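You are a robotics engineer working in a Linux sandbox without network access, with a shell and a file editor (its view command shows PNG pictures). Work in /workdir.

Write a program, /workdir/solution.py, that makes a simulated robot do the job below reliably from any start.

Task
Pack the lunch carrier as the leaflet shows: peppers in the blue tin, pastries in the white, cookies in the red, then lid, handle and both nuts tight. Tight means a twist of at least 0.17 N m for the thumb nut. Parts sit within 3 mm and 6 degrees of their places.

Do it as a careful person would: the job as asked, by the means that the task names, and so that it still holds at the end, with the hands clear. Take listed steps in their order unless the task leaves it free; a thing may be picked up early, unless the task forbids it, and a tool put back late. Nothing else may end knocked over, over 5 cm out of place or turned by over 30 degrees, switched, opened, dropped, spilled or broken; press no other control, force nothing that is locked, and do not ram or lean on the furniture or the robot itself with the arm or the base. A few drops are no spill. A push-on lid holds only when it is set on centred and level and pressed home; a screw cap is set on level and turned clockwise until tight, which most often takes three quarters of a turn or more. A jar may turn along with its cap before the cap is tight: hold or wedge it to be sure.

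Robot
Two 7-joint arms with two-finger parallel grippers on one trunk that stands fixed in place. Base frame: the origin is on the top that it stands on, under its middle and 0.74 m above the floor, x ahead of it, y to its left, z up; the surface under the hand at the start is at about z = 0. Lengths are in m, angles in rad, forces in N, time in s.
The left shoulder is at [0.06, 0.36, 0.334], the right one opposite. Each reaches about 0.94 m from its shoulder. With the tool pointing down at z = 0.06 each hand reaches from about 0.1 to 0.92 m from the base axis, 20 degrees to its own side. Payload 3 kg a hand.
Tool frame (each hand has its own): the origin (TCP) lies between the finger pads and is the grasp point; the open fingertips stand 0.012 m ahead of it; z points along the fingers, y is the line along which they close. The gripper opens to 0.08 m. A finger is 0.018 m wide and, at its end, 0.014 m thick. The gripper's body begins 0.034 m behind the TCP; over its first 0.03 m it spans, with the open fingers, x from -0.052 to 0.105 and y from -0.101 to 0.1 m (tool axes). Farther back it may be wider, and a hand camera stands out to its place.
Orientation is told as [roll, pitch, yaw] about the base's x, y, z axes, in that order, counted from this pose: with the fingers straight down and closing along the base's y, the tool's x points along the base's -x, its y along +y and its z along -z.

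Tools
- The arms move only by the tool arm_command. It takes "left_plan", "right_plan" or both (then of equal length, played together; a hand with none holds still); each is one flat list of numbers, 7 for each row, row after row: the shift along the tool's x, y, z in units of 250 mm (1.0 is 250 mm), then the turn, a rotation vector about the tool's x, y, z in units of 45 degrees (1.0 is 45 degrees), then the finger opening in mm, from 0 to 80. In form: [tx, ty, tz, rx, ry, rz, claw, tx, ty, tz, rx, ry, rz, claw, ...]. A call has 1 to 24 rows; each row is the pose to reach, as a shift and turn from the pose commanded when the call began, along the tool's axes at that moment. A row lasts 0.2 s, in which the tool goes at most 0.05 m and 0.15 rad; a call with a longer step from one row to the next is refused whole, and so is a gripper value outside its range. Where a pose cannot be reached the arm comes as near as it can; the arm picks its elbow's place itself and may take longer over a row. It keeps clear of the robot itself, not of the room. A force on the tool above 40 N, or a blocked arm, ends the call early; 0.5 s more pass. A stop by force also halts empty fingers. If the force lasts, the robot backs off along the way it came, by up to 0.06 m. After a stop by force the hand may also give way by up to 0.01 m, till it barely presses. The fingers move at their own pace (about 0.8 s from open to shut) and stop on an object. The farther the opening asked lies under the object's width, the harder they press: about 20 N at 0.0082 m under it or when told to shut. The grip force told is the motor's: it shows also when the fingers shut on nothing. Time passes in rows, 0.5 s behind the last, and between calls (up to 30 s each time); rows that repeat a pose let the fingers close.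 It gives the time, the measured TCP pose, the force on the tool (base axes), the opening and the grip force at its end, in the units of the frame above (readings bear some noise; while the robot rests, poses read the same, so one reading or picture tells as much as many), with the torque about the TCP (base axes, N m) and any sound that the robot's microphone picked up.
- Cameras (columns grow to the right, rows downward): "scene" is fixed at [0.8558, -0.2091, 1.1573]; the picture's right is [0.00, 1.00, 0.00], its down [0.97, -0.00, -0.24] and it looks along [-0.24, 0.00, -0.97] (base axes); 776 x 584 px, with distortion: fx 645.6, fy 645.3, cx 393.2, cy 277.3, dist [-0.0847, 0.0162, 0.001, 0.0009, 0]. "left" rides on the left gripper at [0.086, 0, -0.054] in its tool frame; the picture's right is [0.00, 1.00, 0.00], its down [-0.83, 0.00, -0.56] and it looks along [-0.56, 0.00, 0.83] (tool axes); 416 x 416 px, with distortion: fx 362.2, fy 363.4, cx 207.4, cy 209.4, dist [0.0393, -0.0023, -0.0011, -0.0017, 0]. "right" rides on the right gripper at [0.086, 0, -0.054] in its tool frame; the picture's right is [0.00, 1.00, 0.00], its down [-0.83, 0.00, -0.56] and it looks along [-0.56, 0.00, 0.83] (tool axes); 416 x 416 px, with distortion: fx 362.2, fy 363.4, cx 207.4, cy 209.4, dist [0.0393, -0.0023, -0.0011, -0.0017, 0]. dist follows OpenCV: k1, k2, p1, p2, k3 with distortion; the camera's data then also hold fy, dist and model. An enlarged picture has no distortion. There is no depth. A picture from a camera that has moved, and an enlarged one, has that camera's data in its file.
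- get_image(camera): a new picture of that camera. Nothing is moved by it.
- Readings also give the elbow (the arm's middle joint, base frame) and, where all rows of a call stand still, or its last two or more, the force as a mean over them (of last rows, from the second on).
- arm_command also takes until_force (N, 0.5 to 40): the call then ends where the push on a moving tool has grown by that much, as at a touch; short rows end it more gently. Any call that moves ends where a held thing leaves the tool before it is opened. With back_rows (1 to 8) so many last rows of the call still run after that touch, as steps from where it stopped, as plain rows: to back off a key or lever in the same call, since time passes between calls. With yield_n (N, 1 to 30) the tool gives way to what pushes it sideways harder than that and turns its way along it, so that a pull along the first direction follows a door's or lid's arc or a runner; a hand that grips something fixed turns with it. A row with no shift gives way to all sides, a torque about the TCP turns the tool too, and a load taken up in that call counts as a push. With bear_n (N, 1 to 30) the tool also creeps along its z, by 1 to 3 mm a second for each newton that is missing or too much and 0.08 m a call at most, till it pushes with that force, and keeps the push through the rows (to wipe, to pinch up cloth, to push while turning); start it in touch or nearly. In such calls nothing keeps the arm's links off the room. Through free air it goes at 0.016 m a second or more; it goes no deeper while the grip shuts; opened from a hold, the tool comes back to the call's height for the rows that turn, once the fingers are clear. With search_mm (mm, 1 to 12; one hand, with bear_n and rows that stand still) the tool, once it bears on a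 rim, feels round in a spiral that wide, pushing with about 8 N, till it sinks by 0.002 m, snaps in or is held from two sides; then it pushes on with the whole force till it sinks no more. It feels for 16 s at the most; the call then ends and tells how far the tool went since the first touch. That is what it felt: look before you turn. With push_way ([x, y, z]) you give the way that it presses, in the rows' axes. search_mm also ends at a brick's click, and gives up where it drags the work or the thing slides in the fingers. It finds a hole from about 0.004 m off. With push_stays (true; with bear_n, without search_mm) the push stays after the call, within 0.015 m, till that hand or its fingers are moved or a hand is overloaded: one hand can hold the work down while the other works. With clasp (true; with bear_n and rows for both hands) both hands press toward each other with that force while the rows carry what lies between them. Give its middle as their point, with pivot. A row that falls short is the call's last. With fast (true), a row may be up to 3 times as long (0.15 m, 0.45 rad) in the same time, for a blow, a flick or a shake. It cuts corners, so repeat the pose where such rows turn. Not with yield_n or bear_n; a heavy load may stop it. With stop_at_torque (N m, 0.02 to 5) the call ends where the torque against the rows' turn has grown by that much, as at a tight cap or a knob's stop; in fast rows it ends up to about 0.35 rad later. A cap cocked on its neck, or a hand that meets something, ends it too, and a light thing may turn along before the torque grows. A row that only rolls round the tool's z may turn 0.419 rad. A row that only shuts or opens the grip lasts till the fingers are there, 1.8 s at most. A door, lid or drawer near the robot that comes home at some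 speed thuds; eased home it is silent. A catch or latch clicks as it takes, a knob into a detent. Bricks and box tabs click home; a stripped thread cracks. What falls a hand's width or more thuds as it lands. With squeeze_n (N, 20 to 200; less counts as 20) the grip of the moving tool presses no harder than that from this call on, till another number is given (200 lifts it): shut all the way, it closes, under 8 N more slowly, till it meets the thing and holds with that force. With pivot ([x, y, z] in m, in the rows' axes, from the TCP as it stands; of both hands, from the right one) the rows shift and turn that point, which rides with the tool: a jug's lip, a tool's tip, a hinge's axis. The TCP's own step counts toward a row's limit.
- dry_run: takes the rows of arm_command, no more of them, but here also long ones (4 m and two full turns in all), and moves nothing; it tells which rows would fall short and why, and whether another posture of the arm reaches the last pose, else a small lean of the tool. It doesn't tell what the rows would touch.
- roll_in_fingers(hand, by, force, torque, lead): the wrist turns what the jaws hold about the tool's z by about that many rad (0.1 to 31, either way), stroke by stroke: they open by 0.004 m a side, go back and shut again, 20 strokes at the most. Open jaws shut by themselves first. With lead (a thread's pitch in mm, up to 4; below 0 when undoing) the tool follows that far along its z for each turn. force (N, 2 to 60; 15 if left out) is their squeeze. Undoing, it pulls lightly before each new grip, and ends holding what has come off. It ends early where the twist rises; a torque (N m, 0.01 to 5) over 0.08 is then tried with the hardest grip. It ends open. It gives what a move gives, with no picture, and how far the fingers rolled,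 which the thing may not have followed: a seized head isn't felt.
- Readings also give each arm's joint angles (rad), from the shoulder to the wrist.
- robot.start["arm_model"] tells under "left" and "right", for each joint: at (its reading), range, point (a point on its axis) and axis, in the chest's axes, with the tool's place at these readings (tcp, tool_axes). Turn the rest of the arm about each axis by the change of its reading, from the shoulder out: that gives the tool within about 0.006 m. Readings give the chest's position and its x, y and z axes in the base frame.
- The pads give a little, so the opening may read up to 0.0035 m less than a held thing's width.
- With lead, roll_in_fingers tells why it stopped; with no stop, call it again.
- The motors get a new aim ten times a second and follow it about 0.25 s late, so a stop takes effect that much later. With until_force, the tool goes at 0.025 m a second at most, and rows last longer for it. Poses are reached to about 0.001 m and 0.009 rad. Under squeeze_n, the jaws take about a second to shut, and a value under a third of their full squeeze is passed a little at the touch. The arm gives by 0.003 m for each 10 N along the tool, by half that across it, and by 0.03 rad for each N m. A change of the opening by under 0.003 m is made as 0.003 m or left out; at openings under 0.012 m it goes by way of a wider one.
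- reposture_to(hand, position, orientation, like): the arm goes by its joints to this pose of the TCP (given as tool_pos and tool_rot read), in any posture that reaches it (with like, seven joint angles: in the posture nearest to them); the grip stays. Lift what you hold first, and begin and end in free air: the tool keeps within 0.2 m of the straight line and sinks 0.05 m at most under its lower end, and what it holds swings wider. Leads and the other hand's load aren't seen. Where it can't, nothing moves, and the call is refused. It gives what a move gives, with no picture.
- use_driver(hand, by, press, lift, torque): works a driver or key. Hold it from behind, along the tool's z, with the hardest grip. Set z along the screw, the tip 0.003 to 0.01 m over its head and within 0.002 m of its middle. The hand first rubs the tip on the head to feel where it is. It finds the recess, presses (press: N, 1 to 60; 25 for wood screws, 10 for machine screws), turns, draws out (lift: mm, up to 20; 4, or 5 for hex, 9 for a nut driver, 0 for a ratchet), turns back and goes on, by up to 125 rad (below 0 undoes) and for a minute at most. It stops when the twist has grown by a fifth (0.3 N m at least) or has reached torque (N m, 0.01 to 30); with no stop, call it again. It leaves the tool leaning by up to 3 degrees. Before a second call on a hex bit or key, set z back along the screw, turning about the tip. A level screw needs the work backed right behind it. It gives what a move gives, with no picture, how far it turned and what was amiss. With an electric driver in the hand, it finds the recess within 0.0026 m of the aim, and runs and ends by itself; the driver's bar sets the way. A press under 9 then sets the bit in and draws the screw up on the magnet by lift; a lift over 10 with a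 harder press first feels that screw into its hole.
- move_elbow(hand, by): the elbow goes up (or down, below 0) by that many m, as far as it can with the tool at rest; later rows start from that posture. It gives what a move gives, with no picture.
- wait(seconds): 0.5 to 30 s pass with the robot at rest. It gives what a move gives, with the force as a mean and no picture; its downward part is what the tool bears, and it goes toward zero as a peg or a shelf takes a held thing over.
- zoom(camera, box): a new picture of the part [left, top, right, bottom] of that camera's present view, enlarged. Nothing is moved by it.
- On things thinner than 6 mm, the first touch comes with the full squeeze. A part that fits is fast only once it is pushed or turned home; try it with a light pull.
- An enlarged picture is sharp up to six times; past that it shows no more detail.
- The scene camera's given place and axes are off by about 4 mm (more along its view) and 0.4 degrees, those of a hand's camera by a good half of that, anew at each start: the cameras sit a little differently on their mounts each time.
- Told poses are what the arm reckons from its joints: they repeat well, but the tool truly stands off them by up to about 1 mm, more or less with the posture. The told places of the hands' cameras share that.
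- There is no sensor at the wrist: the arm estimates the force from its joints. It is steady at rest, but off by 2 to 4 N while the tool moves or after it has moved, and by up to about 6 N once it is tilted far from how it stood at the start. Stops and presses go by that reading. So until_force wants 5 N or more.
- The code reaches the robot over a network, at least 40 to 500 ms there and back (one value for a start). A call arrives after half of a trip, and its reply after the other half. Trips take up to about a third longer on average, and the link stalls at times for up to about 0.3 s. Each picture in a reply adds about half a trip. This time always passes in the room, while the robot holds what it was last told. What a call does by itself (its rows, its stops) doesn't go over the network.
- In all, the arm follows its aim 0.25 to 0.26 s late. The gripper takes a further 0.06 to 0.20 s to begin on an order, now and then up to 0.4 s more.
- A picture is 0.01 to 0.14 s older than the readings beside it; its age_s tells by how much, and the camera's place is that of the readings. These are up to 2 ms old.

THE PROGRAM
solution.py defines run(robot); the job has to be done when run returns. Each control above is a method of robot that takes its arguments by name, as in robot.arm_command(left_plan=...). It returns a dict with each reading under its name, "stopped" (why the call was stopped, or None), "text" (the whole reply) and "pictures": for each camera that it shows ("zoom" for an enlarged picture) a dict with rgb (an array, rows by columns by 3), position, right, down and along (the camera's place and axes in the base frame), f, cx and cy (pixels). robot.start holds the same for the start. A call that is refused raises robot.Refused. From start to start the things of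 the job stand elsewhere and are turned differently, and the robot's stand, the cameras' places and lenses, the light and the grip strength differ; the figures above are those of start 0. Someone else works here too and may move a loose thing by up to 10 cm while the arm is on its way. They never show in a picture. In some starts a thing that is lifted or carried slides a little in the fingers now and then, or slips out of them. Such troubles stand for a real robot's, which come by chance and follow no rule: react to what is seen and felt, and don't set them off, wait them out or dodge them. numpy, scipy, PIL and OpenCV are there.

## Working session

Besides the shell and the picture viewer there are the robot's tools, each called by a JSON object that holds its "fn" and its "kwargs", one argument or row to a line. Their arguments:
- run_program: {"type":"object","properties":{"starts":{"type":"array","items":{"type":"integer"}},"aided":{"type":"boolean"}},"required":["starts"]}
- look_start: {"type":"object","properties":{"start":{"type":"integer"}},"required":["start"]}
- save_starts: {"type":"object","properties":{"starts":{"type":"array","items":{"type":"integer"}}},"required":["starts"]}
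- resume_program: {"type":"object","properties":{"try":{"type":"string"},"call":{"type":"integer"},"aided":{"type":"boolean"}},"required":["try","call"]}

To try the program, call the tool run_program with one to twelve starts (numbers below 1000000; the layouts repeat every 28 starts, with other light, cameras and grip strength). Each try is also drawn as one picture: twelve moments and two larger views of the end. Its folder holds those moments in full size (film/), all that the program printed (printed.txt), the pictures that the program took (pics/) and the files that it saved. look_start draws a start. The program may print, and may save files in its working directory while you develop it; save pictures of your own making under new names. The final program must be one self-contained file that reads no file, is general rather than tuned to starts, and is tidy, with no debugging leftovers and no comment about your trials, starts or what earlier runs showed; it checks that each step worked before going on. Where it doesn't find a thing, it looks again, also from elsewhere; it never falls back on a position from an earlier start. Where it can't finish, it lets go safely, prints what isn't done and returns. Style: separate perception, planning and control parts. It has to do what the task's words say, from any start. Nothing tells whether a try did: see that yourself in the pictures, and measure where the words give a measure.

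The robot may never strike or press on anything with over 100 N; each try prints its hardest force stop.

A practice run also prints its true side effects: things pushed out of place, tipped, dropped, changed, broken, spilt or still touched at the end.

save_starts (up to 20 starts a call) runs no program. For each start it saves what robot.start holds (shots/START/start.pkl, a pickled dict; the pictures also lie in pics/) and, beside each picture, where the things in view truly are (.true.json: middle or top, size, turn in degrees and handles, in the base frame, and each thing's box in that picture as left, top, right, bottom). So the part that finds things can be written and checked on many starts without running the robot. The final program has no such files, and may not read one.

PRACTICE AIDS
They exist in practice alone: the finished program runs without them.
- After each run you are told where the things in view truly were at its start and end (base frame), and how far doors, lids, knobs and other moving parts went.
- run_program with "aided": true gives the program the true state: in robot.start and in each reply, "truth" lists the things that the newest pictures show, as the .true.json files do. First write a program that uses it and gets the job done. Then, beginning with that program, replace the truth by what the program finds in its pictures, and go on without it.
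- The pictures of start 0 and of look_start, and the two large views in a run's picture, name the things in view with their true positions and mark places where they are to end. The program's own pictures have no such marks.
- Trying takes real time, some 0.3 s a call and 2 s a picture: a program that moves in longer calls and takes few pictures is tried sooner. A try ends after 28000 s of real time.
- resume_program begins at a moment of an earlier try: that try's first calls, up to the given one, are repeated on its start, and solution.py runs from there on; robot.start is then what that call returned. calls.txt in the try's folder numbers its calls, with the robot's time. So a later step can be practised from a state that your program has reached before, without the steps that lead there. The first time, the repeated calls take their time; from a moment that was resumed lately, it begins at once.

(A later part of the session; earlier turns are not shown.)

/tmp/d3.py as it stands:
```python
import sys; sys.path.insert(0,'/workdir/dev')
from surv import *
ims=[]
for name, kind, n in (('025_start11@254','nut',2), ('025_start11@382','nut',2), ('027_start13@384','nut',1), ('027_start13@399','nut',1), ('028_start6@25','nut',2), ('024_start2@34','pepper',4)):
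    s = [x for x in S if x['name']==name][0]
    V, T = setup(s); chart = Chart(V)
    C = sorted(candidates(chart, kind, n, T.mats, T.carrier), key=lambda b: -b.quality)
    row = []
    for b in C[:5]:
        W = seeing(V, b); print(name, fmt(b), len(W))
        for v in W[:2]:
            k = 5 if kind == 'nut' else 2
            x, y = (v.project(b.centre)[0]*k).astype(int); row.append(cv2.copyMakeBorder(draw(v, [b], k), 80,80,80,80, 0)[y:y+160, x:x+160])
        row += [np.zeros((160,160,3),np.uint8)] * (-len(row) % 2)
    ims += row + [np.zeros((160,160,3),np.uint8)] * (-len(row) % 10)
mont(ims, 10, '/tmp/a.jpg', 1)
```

```bash
cd /workdir && cat src/d_plan.py; cat dev/wrap.py
```

```text
# ======================================================================================================
# Planning: routes and viewpoints
# ======================================================================================================

ROW_SHIFT, ROW_TURN, ROW_ROLL = 0.045, 0.135, 0.4  # the most that a row may do
HEADROOM = 15 * MM
SECOND_CHOICE = 8.0  # the charge, comparable to seconds, for using the arm that is less well placed


def attitude(heading, lean=0.0):
    """Tool axes for a hand whose camera faces along the heading; a positive lean swings the camera up."""
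    return turn(Z, heading) @ turn(Y, lean) @ DOWN


def heading_of(tool):
    return Pose(R=tool.R @ DOWN).yaw


def eye_pose(target, distance, heading, slant):
    """The tool pose from which the camera looks at the target, by `slant` off the vertical."""
    axes = attitude(heading, CAMERA_TILT - slant)
    return Pose(target - distance * axes @ CAMERA.R[:, 2] - axes @ CAMERA_AT, axes)


class Terrain:
    """The height of whatever stands on the table, with each thing widened by a margin."""
    LOW, HIGH = REACH_LOW - 0.15, REACH_HIGH + 0.15

    def __init__(self, bodies, margin):
        self.step = np.clip(margin / 3, 0.7 * MM, 4 * MM)
        self.heights = np.zeros(((self.HIGH - self.LOW) / self.step).astype(int), np.float32)
        for body in bodies:
            for solid in body.shape.solids:
                self.add(solid, body.pose, margin)

    def cells(self, points):
        return np.clip(((points[:, :2] - self.LOW) / self.step).round().astype(int), 0, np.array(self.heights.shape) - 1)

    def add(self, solid, pose, margin):
        points = pose(solid.points)
        first, last = self.cells(np.array([points.min(0) - margin, points.max(0) + margin]))
        window = np.s_[first[0]:last[0] + 1, first[1]:last[1] + 1]
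        places = np.stack(np.mgrid[window], -1) * self.step + self.LOW - pose.p[:2]
        normals = solid.planes[:, :3] @ pose.R.T
        slack = margin * np.hypot(normals[:, 0], normals[:, 1]) - solid.planes[:, 3] - places @ normals[:, :2].T
        upper = normals[:, 2] > -1e-4
        top = (slack[..., upper] / np.maximum(normals[upper, 2], 1e-4)).min(-1)
        covered = top >= (slack[..., ~upper] / normals[~upper, 2]).max(-1)
        if solid.floor is not None:
            top[np.linalg.norm(places, axis=-1) < TIN_INSIDE * MM - margin] = solid.floor * MM
        self.heights[window] = np.maximum(self.heights[window], np.where(covered, top + pose.p[2], 0))

    def gap(self, points):
        """How far the points may sink before one of them touches; below zero, how far they must rise."""
        return float((points[:, 2] - self.heights[tuple(self.cells(points).T)]).min())

    def cost(self, points):
        """A charge for points that come near, where their place is known only roughly."""
        gap = self.gap(points)
        return np.inf if gap < 0 else max(0.0, 10 - gap / (3 * MM))


def duration(start, goal):
    """About how many seconds an arm takes from one posture to another."""
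    return 0.2 * max(np.linalg.norm(goal.tool.p - start.tool.p) / ROW_SHIFT, abs(goal.joints[6] - start.joints[6]) / ROW_TURN)


def straight(start, *goals, pace=1.0):
    """Rows along straight lines through the goals."""
    route = []
    for goal in goals:
        distance, angle = start.gap(goal)
        count = int(max(distance / ROW_SHIFT, angle / ROW_TURN) / pace) + 1
        route += [start.toward(goal, (k + 1) / count) for k in range(count)]
        start = goal
    return route


def sweep(start, goal, swing, count):
    """Poses from the start to the goal, with the heading swung by the given angle on the way."""
    unswung = goal.turned(turn(Z, -swing))
    return [start.toward(unswung, share).turned(turn(Z, swing * share)) for share in np.linspace(0, 1, count + 1)]


def transit(arm, goal, terrain):
    """Rows that take an arm from its last aim to the goal: over the terrain and no higher, and within easy reach."""
    start, swing = arm.aim, arm.swing(goal)
    distance, angle = start.gap(goal.turned(turn(Z, -swing)))
    poses = sweep(start, goal, swing, int(max(distance / 0.02, (angle + abs(swing)) / 0.12)) + 1)
    poses[1:-1] = [arm.posture(pose).eased for pose in poses[1:-1]]
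    needed = np.array([pose.p[2] + max(0, HEADROOM - terrain.gap(arm.hull(pose))) for pose in poses])
    needed = np.maximum(needed, np.maximum(np.r_[needed[1:], 0], np.r_[0, needed[:-1]]) - 5 * MM)
    apart = np.abs(np.arange(len(poses))[:, None] - np.arange(len(poses)))
    needed = (needed - apart * 0.025).max(1)
    heights = np.minimum(np.maximum.accumulate(needed), np.maximum.accumulate(needed[::-1])[::-1])
    raised = [Pose((*pose.p[:2], height), pose.R) for pose, height in zip(poses, heights)]
    raised[1:-1] = [arm.posture(pose).eased for pose in raised[1:-1]]
    route, fine = [start], straight(start, *raised, goal, pace=0.2)
    for pose, following in zip(fine, fine[1:]):
        distance, angle = route[-1].gap(following)
        if distance > ROW_SHIFT or angle > ROW_TURN:
            route.append(pose)
    return route[1:] + [goal]


def viewpoints(arms, bodies, target, distance, slant, headings, offsets=(0,)):
    """Poses that look at a target from some offsets of one of the headings (in degrees), and the arm to take them.

    The easiest series is chosen, and begins at its nearer end. The first arm is preferred.
    """
    terrain, options = Terrain(bodies, 15 * MM), []
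    for arm, heading in itertools.product(arms, headings):
        postures = [arm.posture(eye_pose(target, distance, (heading + offset) * DEG, slant * DEG)) for offset in offsets]
        cost = SECOND_CHOICE * arms.index(arm)
        cost += sum(posture.strain + terrain.cost(arm.hull(posture.tool)) for posture in postures)
        for series in (postures, postures[::-1]):
            way = sum(map(duration, [arm.posture(arm.tool)] + series, series))
            options.append((cost + way, arm, [posture.tool for posture in series]))
    return min(options, key=lambda option: option[0])[1:]


# ======================================================================================================
# Planning: the places on the carrier, and grips
# ======================================================================================================

SEATS = {'blue tin': 4.3, 'white tin': 54.2, 'red tin': 92.2, 'lid': 122.0, 'handle': 148.0, 'nut': 151.8}
THREAD_START, PITCH = 158.0, 1.0
QUADRANTS = [(22.7, 22.7), (-22.7, -22.7), (-22.7, 22.7), (22.7, -22.7)]
FILLINGS = {  # each tin's food, and the places in it
    'blue tin': ('pepper', QUADRANTS),
    'white tin': ('pastry', [(27.7, 0), (-27.7, 0)]),
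    'red tin': ('cookie', QUADRANTS),
}
HEADINGS = np.arange(0, 360, 15) * DEG
FOOD_YAWS = np.array([0, -10, 10, -20, 20, -30, 30]) * DEG
NUT_YAWS = np.array([0, 180, -25, 25, 155, 205]) * DEG
STROKE = 110 * DEG  # how far the fingers can turn a nut beside the handle


@dataclass
class Place:
    """Where a part belongs, in millimetres over the frame or over the topmost tin, and its possible yaws there."""
    kind: str
    spot: tuple
    yaws: tuple
    on_tin: bool = False

    def base(self, table):
        return table.top if self.on_tin else table.frame

    def poses(self, table):
        return [self.base(table).pose @ Pose(np.array(self.spot) * MM, turn(Z, yaw)) for yaw in self.yaws]

    def height(self, table):
        return self.poses(table)[0].p[2]

    def entry(self, table):
        """The height of the part's base at which it meets the rods, or the lid its tin."""
        if self.kind == 'lid':
            return self.height(table) + TIN_FOOT * MM
        return (ROD_TOP - TIN_HEIGHT.get(self.kind, LUG_BOTTOM) + LUG_BOTTOM) * MM

    def nearest(self, table, pose):
        return min(self.poses(table), key=lambda target: target.gap(pose)[1])

    def error(self, table, body):
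        """How far a body is from this place, and by what angle."""
        target = self.nearest(table, body.pose)
        angle = body.pose.tilt if body.shape.round else target.gap(body.pose)[1]
        return np.linalg.norm(target(body.shape.centre) - body.centre), angle


def leaflet_order():
    """All places, in the order in which the leaflet fills them.

    A food's x points to the middle of its tin. A nut's place is where it stops on its rod before it is turned.
    """
    both_ways, places = (0, np.pi), []
    for tin, (food, spots) in FILLINGS.items():
        places.append(Place(tin, (0, 0, SEATS[tin]), both_ways))
        places += [Place(food, (x, y, TIN_FLOOR), bearing((-x, -y)) + FOOD_YAWS, on_tin=True) for x, y in spots]
    places.append(Place('lid', (0, 0, SEATS['lid'] - SEATS['red tin']), HEADINGS, on_tin=True))
    places.append(Place('handle', (0, 0, SEATS['handle']), both_ways))
    return places + [Place('nut', (side * ROD_X, 0, THREAD_START), NUT_YAWS) for side in SIDES]


@dataclass
class Hold:
    """How a part is held, in millimetres and degrees."""
    width: float
    claw: float  # the opening to ask for; food is soft or brittle, and is barely squeezed
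    height: float  # of the TCP over the part's base
    inset: float = 0.0  # of the TCP toward the tin's middle, so that the fingertips clear its wall
    lean: float = 0.0  # of the hand toward the tin's middle, so that it clears the rods


HOLDS = {
    'pepper': Hold(39, 35, 33, 6.2, 13), 'pastry': Hold(50, 47, 21, 7, 6), 'cookie': Hold(40, 36, 16.5, 6, 6),
    'nut': Hold(24.6, 0, 15.5), 'lid': Hold(25.4, 0, 28.5), 'handle': Hold(15.5, 0, 36.2),
    **{name: Hold(8, 0, height - 5) for name, height in TIN_HEIGHT.items()},
}
FOOD_DROP = 24 * MM  # the most that food may fall into its place, where the fingers can't follow it down


@dataclass
class Grip:
    """The tool's pose in a part's frame, the part's width there, and how much less this grip is liked."""
    pose: Pose
    width: float
    cost: float = 0.0
    play: float = 13 * MM

    @property
    def wide(self):
        """The opening on the way to the part."""
        return min(self.width + self.play, 80 * MM)

    @property
    def slack(self):
        """The opening that just lets go of the part."""
        return self.width + 2.7 * MM


def usual_grips(kind):
    """The grips by which a part is put into the carrier; for round parts, those at one heading."""
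    hold = HOLDS[kind]
    point, width = Z * hold.height * MM, hold.width * MM
    if kind in TIN_HEIGHT:
        wall = (TIN_INSIDE + TIN_OUTSIDE) / 2 * MM * Y
        return [Grip(Pose(point + side * wall + Z * abs(lean) / 16 * MM, attitude(heading, lean * DEG)), width, abs(lean) / 3)
                for lean in (0, -16, 16, -30, 30) for side in SIDES for heading in (0, np.pi)]
    if kind == 'handle':
        return [Grip(Pose(point, turn(X, roll * DEG) @ attitude(heading)), width, abs(roll) / 8)
                for roll in (0, -12, 12, -24, 24) for heading in (0, np.pi)]
    if kind in FOODS:
        point, lean = point + X * hold.inset * MM, hold.lean * DEG
        return [Grip(Pose(point, attitude(heading, sign * lean)), width, flipped + cramped, play * MM)
                for heading, sign, flipped in ((0, 1, 0), (np.pi, -1, 2)) for play, cramped in ((13, 0), (4, 9))]
    return [Grip(Pose(point, DOWN), width)]


def righting_grips(body, offsets=((0, 0), (3, 3), (6, 7))):
    """Grips that close along the level axis about which a fallen part must turn to stand.

    The offsets move the grip toward the part's top and away from the table.
    """
    height, width = (24, 72) if body.kind == 'handle' else (HOLDS[body.kind].height * 0.73, HOLDS[body.kind].width)
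    up = body.pose.R.T @ Z
    away = turn(Z, np.sign(up[1]) * np.pi / 2 if body.kind == 'handle' else bearing(up))
    leans = np.arange(0, body.pose.tilt + 2 * DEG, 4 * DEG)
    return [Grip(Pose(away @ (raised, 0, height + along) * MM, away @ turn(Y, lean) @ turn(Z, flip) @ DOWN),
                 width * MM, raised / 4)
            for lean, flip, (along, raised) in itertools.product(leans, (0, np.pi), offsets)]


def cramped_grips(body):
    """Slanted, shallow and narrow variants of the plain grips, good enough to move a part out of a tight corner."""
    if body.fallen:
        plain = sorted(righting_grips(body, [(2, 3.5)]), key=lambda grip: (body.pose.R @ grip.pose.R)[2, 2])[:2]
    elif body.kind in TIN_HEIGHT:
        plain = [Grip(Pose(R=turn(Z, angle * DEG)) @ grip.pose, grip.width, abs(angle) / 30)
                 for grip in usual_grips(body.kind)[:4] for angle in (0, -45, 45)]
    else:
        hold = HOLDS[body.kind]
        plain = [Grip(Pose(Z * hold.height * MM, attitude(heading)), hold.width * MM)
                 for heading in (0, np.pi)[:1 if body.shape.round else 2]]
    variants = itertools.product(plain, (0, -16, 16, -32, 32), (0, -4, 4), (0, 3, 5.8), (13, 5))
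    return [Grip(grip.pose @ Pose(np.array([aside, 0, -back]) * MM, turn(Y, lean * DEG)), grip.width,
                 grip.cost + abs(lean) / 16 + abs(aside) / 4 + back + (13 - play) / 4, play * MM)
            for grip, lean, aside, back, play in variants]


class Room:
    """Judges how much room the hand has among some bodies when it comes straight down."""
    MARGINS, COSTS, CLEARANCE = (7 * MM, 4 * MM, 2 * MM), (0.0, 1.5, 5.0), 1.2 * MM

    def __init__(self, bodies):
        self.terrains = [Terrain(bodies, margin) for margin in self.MARGINS]
        self.rough = Terrain(bodies, 12 * MM)

    def cost(self, points):
        """Nothing for ample room, more for less, and infinity where the points don't fit."""
        fits = (cost for cost, terrain in zip(self.COSTS, self.terrains) if terrain.gap(points) > self.CLEARANCE)
        return next(fits, np.inf)

    def effort(self, arm, posture, swings=()):
        """The charge for the arm's links and joints as it comes down to a posture, and swings the hand there."""
        passed = [posture.tool.raised(0.09), *(posture.tool.spun(swing) for swing in swings)]
        return self.rough.cost(posture.skin) + max(posture.strain, *(arm.posture(tool).strain for tool in passed))

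    def rise(self, points):
        """How far the points must rise to fit."""
        return max(0.0, self.CLEARANCE - self.terrains[-1].gap(points))


@dataclass
class Transfer:
    """One way to move a part: with which arm and grip, from where, and to where."""
    arm: object
    grip: Grip
    origin: Pose
    target: Pose

    @property
    def pick(self):
        return self.origin @ self.grip.pose

    @property
    def release(self):
        return self.target @ self.grip.pose


def transfers(arms, body, grips, targets, others, drop=0.0, swings=()):
    """The ways to bring a body to a target, or to at most `drop` over it, that leave room for the hand. Best first.

    At the target, the hand must be able to turn by the swings.
    """
    room, own = Room(others), Room([body])
    origins = [body.pose.spun(angle) for angle in HEADINGS] if body.shape.round and not body.fallen else [body.pose]

    def picks(arm, grip):
        now = arm.posture(arm.tool)
        for origin in origins:
            tool = origin @ grip.pose
            hand = tool(hand_skin(grip.wide))
            cost = SECOND_CHOICE * arms.index(arm) + grip.cost + room.cost(hand) + own.cost(hand)
            if cost < np.inf:
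                posture = arm.posture(tool)
                yield cost + room.effort(arm, posture) + duration(now, posture), origin, posture

    def releases(arm, grip):
        for number, target in enumerate(targets):
            tool = target @ grip.pose
            hand = tool(hand_skin(grip.slack if drop else grip.wide))
            rise = room.rise(hand)
            if rise <= drop:
                posture = arm.posture(tool.raised(rise))
                cost = room.cost(hand + Z * (rise + 1e-4)) + rise / (4 * MM) + (0.4 * number if drop else 0)
                yield cost + room.effort(arm, posture, swings), target, posture

    def possible(options):
        return [option for option in options if option[0] < np.inf]

    starts = [(arm, grip, possible(picks(arm, grip))) for arm in arms for grip in grips]
    starts = sorted((start for start in starts if start[2]), key=lambda start: min(option[0] for option in start[2]))
    whole = ((arm, grip, firsts, possible(releases(arm, grip))) for arm, grip, firsts in starts)
    ways = [(first + second + duration(start, end), Transfer(arm, grip, origin, target))
            for arm, grip, firsts, seconds in itertools.islice((entry for entry in whole if entry[3]), 24)
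            for (first, origin, start), (second, target, end) in itertools.product(firsts, seconds)]
    return [way for _, way in sorted(ways, key=lambda entry: entry[0])]


def handiest(arms, body, poses, others):
    """Of some poses in which a fallen part might be laid down, those from which it can best be stood up."""
    room = Room(others)
    grips = [grip for grip in righting_grips(body)
             if (poses[0] @ grip.pose)(hand_skin(grip.wide))[:, 2].min() > (MAT_TOP + 2) * MM]
    grips = sorted(grips, key=lambda grip: grip.pose.R[2, 2])[:10]

    def cost(arm, pose, grip):
        tool = pose @ grip.pose
        hand = grip.cost + room.cost(tool(hand_skin(grip.wide)))
        return hand + room.effort(arm, arm.posture(tool)) if hand < np.inf else hand

    costs = np.array([min(cost(arm, pose, grip) for arm in arms for grip in grips) for pose in poses])
    return [pose for pose, cost in zip(poses, costs) if cost < costs.min() + 3]


def release_pose(arm, target, carrier):
    """The tool pose at which to let go of food: as deep as the opened fingers fit, if need be a little off the wall."""
    terrain, options = Terrain(carrier, 1.5 * MM), []
    for inward in (0, 0.6 * MM, 1.2 * MM):
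        tool = arm.bringing(target @ Pose(X * inward))
        rise = max(0, -terrain.gap(tool(hand_skin(arm.transfer.grip.slack)))) + Room.CLEARANCE
        options.append((rise + 4 * inward, tool.raised(rise)))
    return min(options, key=lambda option: option[0])[1]


def free_poses(table, body):
    """Poses in which a part may be put down on a mat, upright or fallen as it is now, with nothing near it.

    The spots are preferred that are roomy, far from tall things, and near the part.
    """
    radius = body.shape.radius + 5 * MM
    spots = np.vstack([mat.pose(corners(*(np.linspace(-reach, reach, 7) for reach in
                                          (mat.shape.solids[0].points.max(0)[:2] - radius) / MM), (MAT_TOP,)))
                       for mat in table.mats])
    skins = np.vstack([other.skin[::5] for other in table.bodies(but=body) if other not in table.mats])
    room, off_tall, off_body = (np.linalg.norm(spots[:, None, :2] - points[:, :2], axis=2).min(1)
                                for points in (skins, skins[skins[:, 2] > 0.1], body.centre[None]))
    merit = np.minimum(room, radius + 60 * MM) + 0.3 * np.minimum(off_tall, 0.18) - 0.12 * np.abs(off_body - 0.1)
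    spots = [spots[k] for k in np.argsort(-merit) if room[k] > radius + 15 * MM][:6]
    return [at_rest(body.at(Pose(spot, turn(Z, yaw) @ body.pose.R)), table.mats).pose
            for spot in spots for yaw in HEADINGS[::2]]


def return_pose(arm, table):
    """Where to put an arm's load down again: where it came from, unless a free spot is much easier for the hand."""
    room, part = Room(table.bodies()), arm.load.at(arm.transfer.origin)

    def cost(target):
        tool = arm.bringing(target)
        hand = room.cost(tool(hand_skin(arm.transfer.grip.wide)) + Z * 2 * MM)
        return hand + room.effort(arm, arm.posture(tool)) + (0 if target is part.pose else SECOND_CHOICE)

    return min(([] if table.lodges(part) else [part.pose]) + free_poses(table, part), key=cost)


# ---------------------------------------------------------------- development wrapper
import base64, pickle, time, sys, traceback
np.set_printoptions(precision=2, suppress=True, linewidth=200)
CALLS, CLOCK, SHOT, LAST = [0], [0.0], [0], []
def fmt(b): return f"{b.kind} p={np.round(b.pose.p*1000,2)} yaw={b.pose.yaw/DEG:.1f} tilt={b.pose.tilt/DEG:.1f} q={b.quality:.2f}"
LOG, TRUTH, JOINTS = open('log.txt', 'w'), open('truth.txt', 'w'), open('joints.txt', 'w')
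def log(*a): print(f'[{CALLS[0]:4d} {CLOCK[0]:6.1f}]', *a, file=LOG, flush=True)
def say(*a): log(*a); print(f'[{CALLS[0]} {CLOCK[0]:.0f}]', *a)
def draw(view, bodies, scenery=(), k=2):
    im = cv2.resize(np.ascontiguousarray(view.rgb[:, :, ::-1]), None, fx=k, fy=k, interpolation=cv2.INTER_CUBIC)
    for b in bodies:
        P, N = contours(view, b, blinds_of([o for o in (*bodies, *scenery) if o is not b]))
        for u in (view.project(P) if len(P) else ()):
            cv2.circle(im, tuple(np.round(((u + 0.5) * k - 0.5) * 16).astype(int)), 14, (0, 255, 0), -1, cv2.LINE_AA, 4)
    return im
class Spy:
    def __init__(self, robot, start): self._r, self.start, self.Refused = robot, start, robot.Refused
    def __getattr__(self, name):
        def call(**kw):
            r = getattr(self._r, name)(**kw)
            CALLS[0] += 1; CLOCK[0] = r.get('time_s', CLOCK[0])
            if name in ('get_image', 'zoom') and r.get('truth'):
                print(CALLS[0], kw.get('camera'), repr([(t['name'], t.get('centre'), t.get('yaw'), t.get('tilt'), t.get('foot_top_z'), {k: v for k, v in t.items() if k not in ('name', 'centre', 'yaw', 'tilt', 'foot_top_z', 'size', 'box')}) for t in r['truth']]), file=TRUTH, flush=True)
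            if 'left_joint angles' in r: print(CALLS[0], r['left_joint angles'], r['right_joint angles'], file=JOINTS, flush=True)
            if name == 'dry_run':
                if 'fall short' in r['text']: log('   dry', list(kw), r['text'][:160].replace('\n', ' '))
            elif name == 'move_elbow': log('    elbow', kw['hand'], np.array(r[kw['hand'] + '_joint angles']), r['stopped'] or '', [l for l in r['text'].splitlines() if 'leant' in l] or '')
            elif name not in ('get_image', 'zoom'):
                sides = LAST[:] = [s for s in ('left', 'right') if f'{s}_plan' in kw or kw.get('hand') == s] or LAST
                extra = [l for l in r['text'].splitlines() if not l.startswith(('left_', 'right_', 'chest', 'time')) and 'joints allow' not in l]
                log('   ', name[:3], {k: len(v) // 7 if 'plan' in k else v for k, v in kw.items()},
                    *[f"{s[0]} {np.array(r[s + '_tool_pos']) * 1000} h{r[s + '_tool_rot'][2] / DEG:.1f} F{np.array(r[s + '_ft_force'])} Tz{r[s + '_ft_torque'][2]} w{r[s + '_gripper_width'] * 1000:.1f}/{r[s + '_gripper_force']}" for s in sides],
                    (r['stopped'] or '')[-110:], ' '.join(extra)[:200] if not r['stopped'] or len(extra) > 1 else '')
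            return r
        return call
def plain(b): return (b.kind, b.pose.p.tolist(), b.pose.R.tolist())
def unplain(t): return Body(t[0], Pose(t[1], t[2]))
def plainview(v):
    return dict(png=cv2.imencode('.png', np.ascontiguousarray(v.rgb))[1], told=(v.told.p, v.told.R), mount=(v.mount.p, v.mount.R), focal=v.focal, middle=v.middle, lens=v.lens,
                blinds=[((FINGER + HAND).index(s), p.p, p.R, m) for s, p, m in v.blinds])
def shown(caller, before, bodies, views, scenery, extra='', **dump):
    SHOT[0] += 1
    log(f' fit{SHOT[0]:03d}', caller, '|', ' | '.join(f'{fmt(b)} d={(b.centre - a.centre) / MM} r={turn_vector(b.pose.R @ a.pose.R.T) / DEG}' for a, b in zip(before, bodies)),
        'slips', [np.round(v.slip / MM, 1).tolist() for v in views], extra)
    cv2.imwrite(f'fit{SHOT[0]:03d}_{caller}.jpg', np.hstack([cv2.resize(draw(v, bodies, scenery), (832, 832)) for v in views]), [cv2.IMWRITE_JPEG_QUALITY, 88])
    pickle.dump(dict(dump, bodies=[plain(b) for b in before], after=[plain(b) for b in bodies], views=[plainview(v) for v in views], scenery=[plain(b) for b in scenery]), open(f'fit{SHOT[0]:03d}_{caller}.pkl', 'wb'))
_fit_well, _refit = fit_well, refit
def fit_well(bodies, views, beliefs, reach=4 * MM, scenery=(), calibrate=False):
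    before, t = [b.at(b.pose) for b in bodies], time.process_time()
    _fit_well(bodies, views, beliefs, reach, scenery, calibrate)
    extra = f'paint {paint_match(bodies[0], views, scenery):.2f} cpu {time.process_time() - t:.1f}' + (f' mount {views[0].mount.p / MM} {turn_vector(views[0].mount.R) / DEG}' if calibrate else '')
    shown(sys._getframe(1).f_code.co_name, before, bodies, views, scenery, extra, beliefs=beliefs, reach=reach)
def refit(body, views, mats, scenery=(), reach=6 * MM):
    out = _refit(body, views, mats, scenery, reach)
    if sys._getframe(1).f_code.co_name == 'pick': shown('pick', [body], [out], views, scenery, mats=mats and [plain(b) for b in mats])
    return out
def traced(cls, name, describe=lambda *a: ''):
    inner = getattr(cls, name)
    def outer(self, *a, **k):
        log(name, *[x.kind if hasattr(x, 'kind') else x.side if hasattr(x, 'side') else '' for x in a])
        t = time.process_time()
        try: out = inner(self, *a, **k)
        except Mishap as m:
            if not getattr(m, 'told', 0): log('MISHAP in', name, m); m.told = 1
            raise
        text = describe(self, out, *a)
        if text: log(name, '->', text, f'cpu {time.process_time() - t:.1f}')
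        return out
    setattr(cls, name, outer)
def way_text(self, w, *a):
    if not w: return 'none'
    return f'{w.arm.side} pick {w.pick.p / MM} h{heading_of(w.pick) / DEG:.0f} lean {angle_between(w.pick.R[:, 2], -Z) / DEG:.0f} release {w.release.p / MM} h{heading_of(w.release) / DEG:.0f} lean {angle_between(w.release.R[:, 2], -Z) / DEG:.0f} gripcost {w.grip.cost}'
traced(Crew, 'choose', way_text)
traced(Crew, 'survey', lambda self, out: '\n' + '\n'.join(fmt(b) for b in self.table.bodies()))
traced(Crew, 'inspect', lambda self, out, body: fmt(body))
traced(Crew, 'pick', lambda self, out, *a: str(out))
traced(Crew, 'set_down')
traced(Crew, 'gauge', lambda self, out, arm, *a: f'load in tool {arm.load.pose.p / MM} nominal {arm.transfer.grip.pose.inverse().p / MM} rot {turn_vector(arm.load.pose.R @ arm.transfer.grip.pose.R) / DEG}')
traced(Packer, 'confirm', lambda self, out, place, *a: f'rel {place.base(self.table).pose.inverse()(self.table.carrier[-1].pose.p) / MM} want {place.spot} error {place.error(self.table, self.table.carrier[-1])[0] / MM:.1f} mm {place.error(self.table, self.table.carrier[-1])[1] / DEG:.1f} deg')
for _n in ('fetch', 'rearrange', 'fill', 'stack', 'tighten', 'screw', 'take_stock', 'retire'):
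    if hasattr(Packer, _n): traced(Packer, _n)
_play = play
def play(routes, **options):
    plans = {arm: arm.plan(route[:ROWS_PER_CALL]) for arm, route in routes.items()}
    ends = {arm: ([p for p in route[:ROWS_PER_CALL] if isinstance(p, Pose)] or [None])[-1] for arm, route in routes.items()}
    stopped = _play(routes, **options)
    for arm, end in ends.items():
        if end and not stopped and not arm.is_at(end, 4 * MM, 2 * DEG):
            log('STALL', arm.side, 'want', end.p / MM, f'h{heading_of(end) / DEG:.0f}', 'gap', arm.tool.gap(end)[0] / MM, arm.tool.gap(end)[1] / DEG, arm.joints, arm.other.joints,
                arm.robot.dry_run(**{f'{arm.side}_plan': np.ravel(arm.plan(straight(arm.aim, end)[:24])).tolist()})['text'][:400])
    return stopped
traced(Arm, 'twist', lambda self, out, *a: f'{out:.2f}')
def checkpoint(self):
    st = self.left.robot.start
    state = dict(calls=CALLS[0], shot=SHOT[0], table={k: [plain(b) for b in getattr(self.table, k)] for k in ('fixtures', 'loose', 'carrier')},
                 arms={a.side: (a.mount.p.tolist(), a.mount.R.tolist(), float(a.claw)) for a in self.arms},
                 start={'chest position': list(st['chest position']), 'arm_model': st['arm_model'],
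                        'lens': {s: {k: st['pictures'][s][k] for k in ('f', 'cx', 'cy')} for s in ('left', 'right')}})
    open(f'state{INDEX[0]:02d}.txt', 'w').write(repr(dict(state, index=INDEX[0])))
_persist, _steps, INDEX = Packer.persist, Packer.steps, [0]
def persist(self, name, step):
    if not self.table.carrier:
        try: self.take_stock()
        except Mishap as m: log('first survey failed', m)
    INDEX[0] += 1
    if self.table.carrier and not any(a.load for a in self.arms): checkpoint(self)
    log('=====', INDEX[0], name)
    if INDEX[0] >= STOP_AT: raise SystemExit
    done = _persist(self, name, step)
    log('done' if done else 'FAILED', name)
    return done
Packer.persist = persist
_run = run
def run(robot):
    start = dict(robot.start)
    if STATE:
        if 'left_joint angles' not in start: start = dict(robot.wait(seconds=0.5)); STATE['calls'] += 1
        CALLS[0], SHOT[0] = STATE['calls'], STATE['shot']
        start.update({k: v for k, v in STATE['start'].items() if k != 'lens'})
        start['pictures'] = {s: dict(v, rgb=np.zeros((416, 416, 3))) for s, v in STATE['start']['lens'].items()}
        def steps(self):
            for k, v in STATE['table'].items(): setattr(self.table, k, [unplain(t) for t in v])
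            for a in self.arms:
                p, R, a.claw = STATE['arms'][a.side]; a.mount = Pose(p, R)
            INDEX[0] = STATE.get('index', len(self.table.carrier)) - 1
            return _steps(self)[INDEX[0]:]
        Packer.steps = steps
    try: _run(Spy(robot, start))
    except SystemExit: say('stopped as asked')
    except Exception: log(traceback.format_exc()); print(traceback.format_exc()[-300:])
    say('end')
```

```bash
cd /workdir && cat /tmp/surv2.txt | cut -c1-220; timeout 500 python3 /tmp/d3.py
```

```text
022_start0@32 True cpu 24 nut 0.61,0.27 t34 q0.72
022_start0@140 True cpu 22 nut 0.61,0.27 t35 q0.79
022_start10@22 True cpu 25 nut 0.64,0.38 t95 q0.80
022_start13@23 True cpu 28 nut 0.59,0.27 t100 q0.71
022_start13@203 True cpu 14 nut 0.60,0.27 t12 q0.71
022_start13@226 True cpu 15 nut 0.60,0.28 t7 q0.71
022_start13@249 True cpu 13 nut 0.60,0.28 t8 q0.72
022_start22@23 True cpu 24 nut 0.64,0.16 t104 q0.82
022_start22@248 True cpu 13 nut 0.64,0.16 t99 q0.69
022_start22@305 True cpu 14 nut 0.64,0.16 t99 q0.70
022_start22@362 True cpu 13 nut 0.64,0.16 t99 q0.69
024_start11@24 True cpu 25 nut 0.56,0.15 t0 q0.51
024_start12@24 False cpu 23 pepper MISSING at [ 0.669 -0.049  0.029] tilt 0
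024_start14@24 True cpu 19 
024_start15@25 True cpu 21 
024_start16@24 True cpu 25 pepper err 2.6 yaw 0.0 tilt 88/86 q0.46
024_start2@34 False cpu 21 pepper MISSING at [ 0.656 -0.1    0.019] tilt 86; nut 0.52,0.27 t29 q0.74
024_start3@25 True cpu 23 nut 0.63,0.15 t105 q0.81
024_start4@25 True cpu 22 pepper err 2.6 yaw 0.0 tilt 86/86 q0.43; nut 0.62,0.27 t22 q0.71
024_start5@24 True cpu 18 pepper err 1.5 yaw 0.0 tilt 79/86 q0.41; nut 0.63,0.22 t101 q0.81
024_start6@25 True cpu 20 
024_start7@24 True cpu 19 nut 0.62,0.27 t24 q0.74
024_start9@24 True cpu 26 
025_start11@24 True cpu 22 nut 0.56,0.15 t0 q0.52
025_start11@254 True cpu 21 nut 0.26,-0.67 t110 q0.57
025_start11@382 True cpu 13 nut 0.64,0.40 t85 q0.58
025_start11@449 True cpu 10 nut 0.53,0.27 t87 q0.58
025_start13@24 True cpu 24 nut 0.59,0.27 t19 q0.74
025_start13@197 True cpu 12 nut 0.43,0.24 t112 q0.75; nut 0.59,0.27 t16 q0.71
025_start13@224 True cpu 11 nut 0.59,0.27 t101 q0.72
025_start13@247 True cpu 13 nut 0.59,0.27 t19 q0.72
025_start13@402 True cpu 7 nut 0.60,0.28 t7 q0.72
025_start13@418 True cpu 9 nut 0.43,0.24 t112 q0.75; nut 0.60,0.27 t14 q0.71
025_start13@433 True cpu 8 nut 0.59,0.27 t19 q0.72
025_start14@24 True cpu 21 
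025_start22@25 True cpu 21 nut 0.64,0.16 t104 q0.81
025_start22@251 False cpu 11 cookie MISSING at [-14.108  19.595 -60.729] tilt 0; nut 0.64,0.17 t94 q0.65
025_start22@279 False cpu 12 cookie MISSING at [-14.108  19.595 -60.729] tilt 0
025_start22@326 False cpu 10 cookie MISSING at [-14.108  19.595 -60.729] tilt 0
025_start22@348 False cpu 10 cookie MISSING at [-14.108  19.595 -60.729] tilt 0; nut 0.64,0.17 t96 q0.66
025_start22@370 False cpu 9 cookie MISSING at [-14.108  19.595 -60.729] tilt 0
027_start13@24 True cpu 23 nut 0.59,0.27 t20 q0.74
027_start13@384 True cpu 1 nut 0.44,-0.79 t113 q0.84
027_start13@399 True cpu 1 nut 0.63,-0.07 t105 q0.59
027_start13@416 True cpu 1 nut 0.25,0.06 t96 q0.39
027_start17@25 True cpu 21 
027_start17@380 True cpu 1 
027_start22@25 True cpu 21 nut 0.64,0.16 t104 q0.81
027_start22@518 True cpu 0 
027_start22@552 True cpu 0 
027_start22@599 True cpu 0 
027_start27@24 True cpu 18 nut 0.63,0.08 t103 q0.80
027_start27@519 True cpu 0 
028_start16@24 True cpu 19 pepper err 2.5 yaw 0.0 tilt 88/86 q0.46
028_start16@47 True cpu 19 pepper err 2.2 yaw 0.0 tilt 89/86 q0.46
028_start16@249 True cpu 11 
028_start16@274 True cpu 11 
028_start16@375 True cpu 8 
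028_start18@25 True cpu 20 pepper err 0.9 yaw 0.0 tilt 80/86 q0.45
028_start2@35 True cpu 20 pepper err 0.5 yaw 0.0 tilt 81/86 q0.44; nut 0.52,0.27 t30 q0.74
028_start2@152 True cpu 15 nut 0.52,0.27 t29 q0.73
028_start2@174 True cpu 16 nut 0.52,0.27 t30 q0.73
028_start2@188 True cpu 16 nut 0.52,0.27 t30 q0.75
028_start2@306 False cpu 12 nut 0.52,0.27 t26 q0.75
028_start2@319 False cpu 11 nut 0.52,0.27 t28 q0.75
028_start2@333 False cpu 11 nut 0.52,0.27 t26 q0.73
028_start2@348 False cpu 12 nut 0.52,0.27 t29 q0.74
028_start6@25 True cpu 18 nut 0.63,0.28 t84 q0.60
025_start11@254 nut p=[632.81 130.25   8.  ] yaw=-0.00 tilt=0.0 q=0.63 3
025_start11@254 nut p=[ 263.34 -674.46   14.38] yaw=101.22 tilt=110.2 q=0.57 2
025_start11@254 nut p=[562.15 148.44   8.  ] yaw=-0.00 tilt=0.0 q=0.47 3
025_start11@254 nut p=[482.1   47.97  20.21] yaw=86.56 tilt=95.2 q=0.46 3
025_start11@254 nut p=[483.76 -29.71  19.79] yaw=98.92 tilt=93.5 q=0.42 3
025_start11@382 nut p=[632.72 130.21   8.  ] yaw=0.00 tilt=0.0 q=0.64 3
025_start11@382 nut p=[639.86 396.32  11.81] yaw=3.04 tilt=85.1 q=0.58 1
025_start11@382 nut p=[562.18 148.46   8.  ] yaw=-0.00 tilt=0.0 q=0.45 3
025_start11@382 nut p=[481.27  47.54  20.31] yaw=81.51 tilt=94.1 q=0.45 3
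025_start11@382 nut p=[483.39 -30.13  19.7 ] yaw=96.81 tilt=93.3 q=0.41 3
027_start13@384 nut p=[ 438.14 -785.99   14.63] yaw=88.78 tilt=113.0 q=0.84 1
027_start13@384 nut p=[246.5   55.96  12.99] yaw=-2.87 tilt=96.8 q=0.38 1
027_start13@384 nut p=[265.99 144.74  12.36] yaw=88.80 tilt=90.6 q=0.17 1
027_start13@399 nut p=[629.73 -73.57  21.72] yaw=90.17 tilt=105.4 q=0.59 2
027_start13@399 nut p=[681.09 311.42  11.89] yaw=89.22 tilt=85.1 q=0.36 2
027_start13@399 nut p=[246.32  56.94  13.  ] yaw=-3.87 tilt=96.9 q=0.36 1
027_start13@399 nut p=[265.9  145.15  12.35] yaw=89.06 tilt=90.6 q=0.17 1
028_start6@25 nut p=[634.15 289.    -0.  ] yaw=-0.00 tilt=0.0 q=0.80 2
028_start6@25 nut p=[536.67 147.61   8.  ] yaw=-0.00 tilt=0.0 q=0.61 3
028_start6@25 nut p=[ 264.62 -673.27   14.47] yaw=105.26 tilt=110.6 q=0.58 2
028_start6@25 nut p=[485.14  54.86   8.  ] yaw=-0.00 tilt=0.0 q=0.39 3
028_start6@25 nut p=[640.57 130.01  21.49] yaw=94.54 tilt=103.6 q=0.21 3
024_start2@34 pepper p=[653.73 287.1   16.75] yaw=90.51 tilt=83.4 q=0.75 2
024_start2@34 pepper p=[654.51 -78.3   17.76] yaw=-84.88 tilt=85.1 q=0.73 2
024_start2@34 pepper p=[656.1   25.21   8.  ] yaw=-0.00 tilt=0.0 q=0.72 2
024_start2@34 pepper p=[630.41 209.86   8.  ] yaw=0.00 tilt=0.0 q=0.67 2
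```

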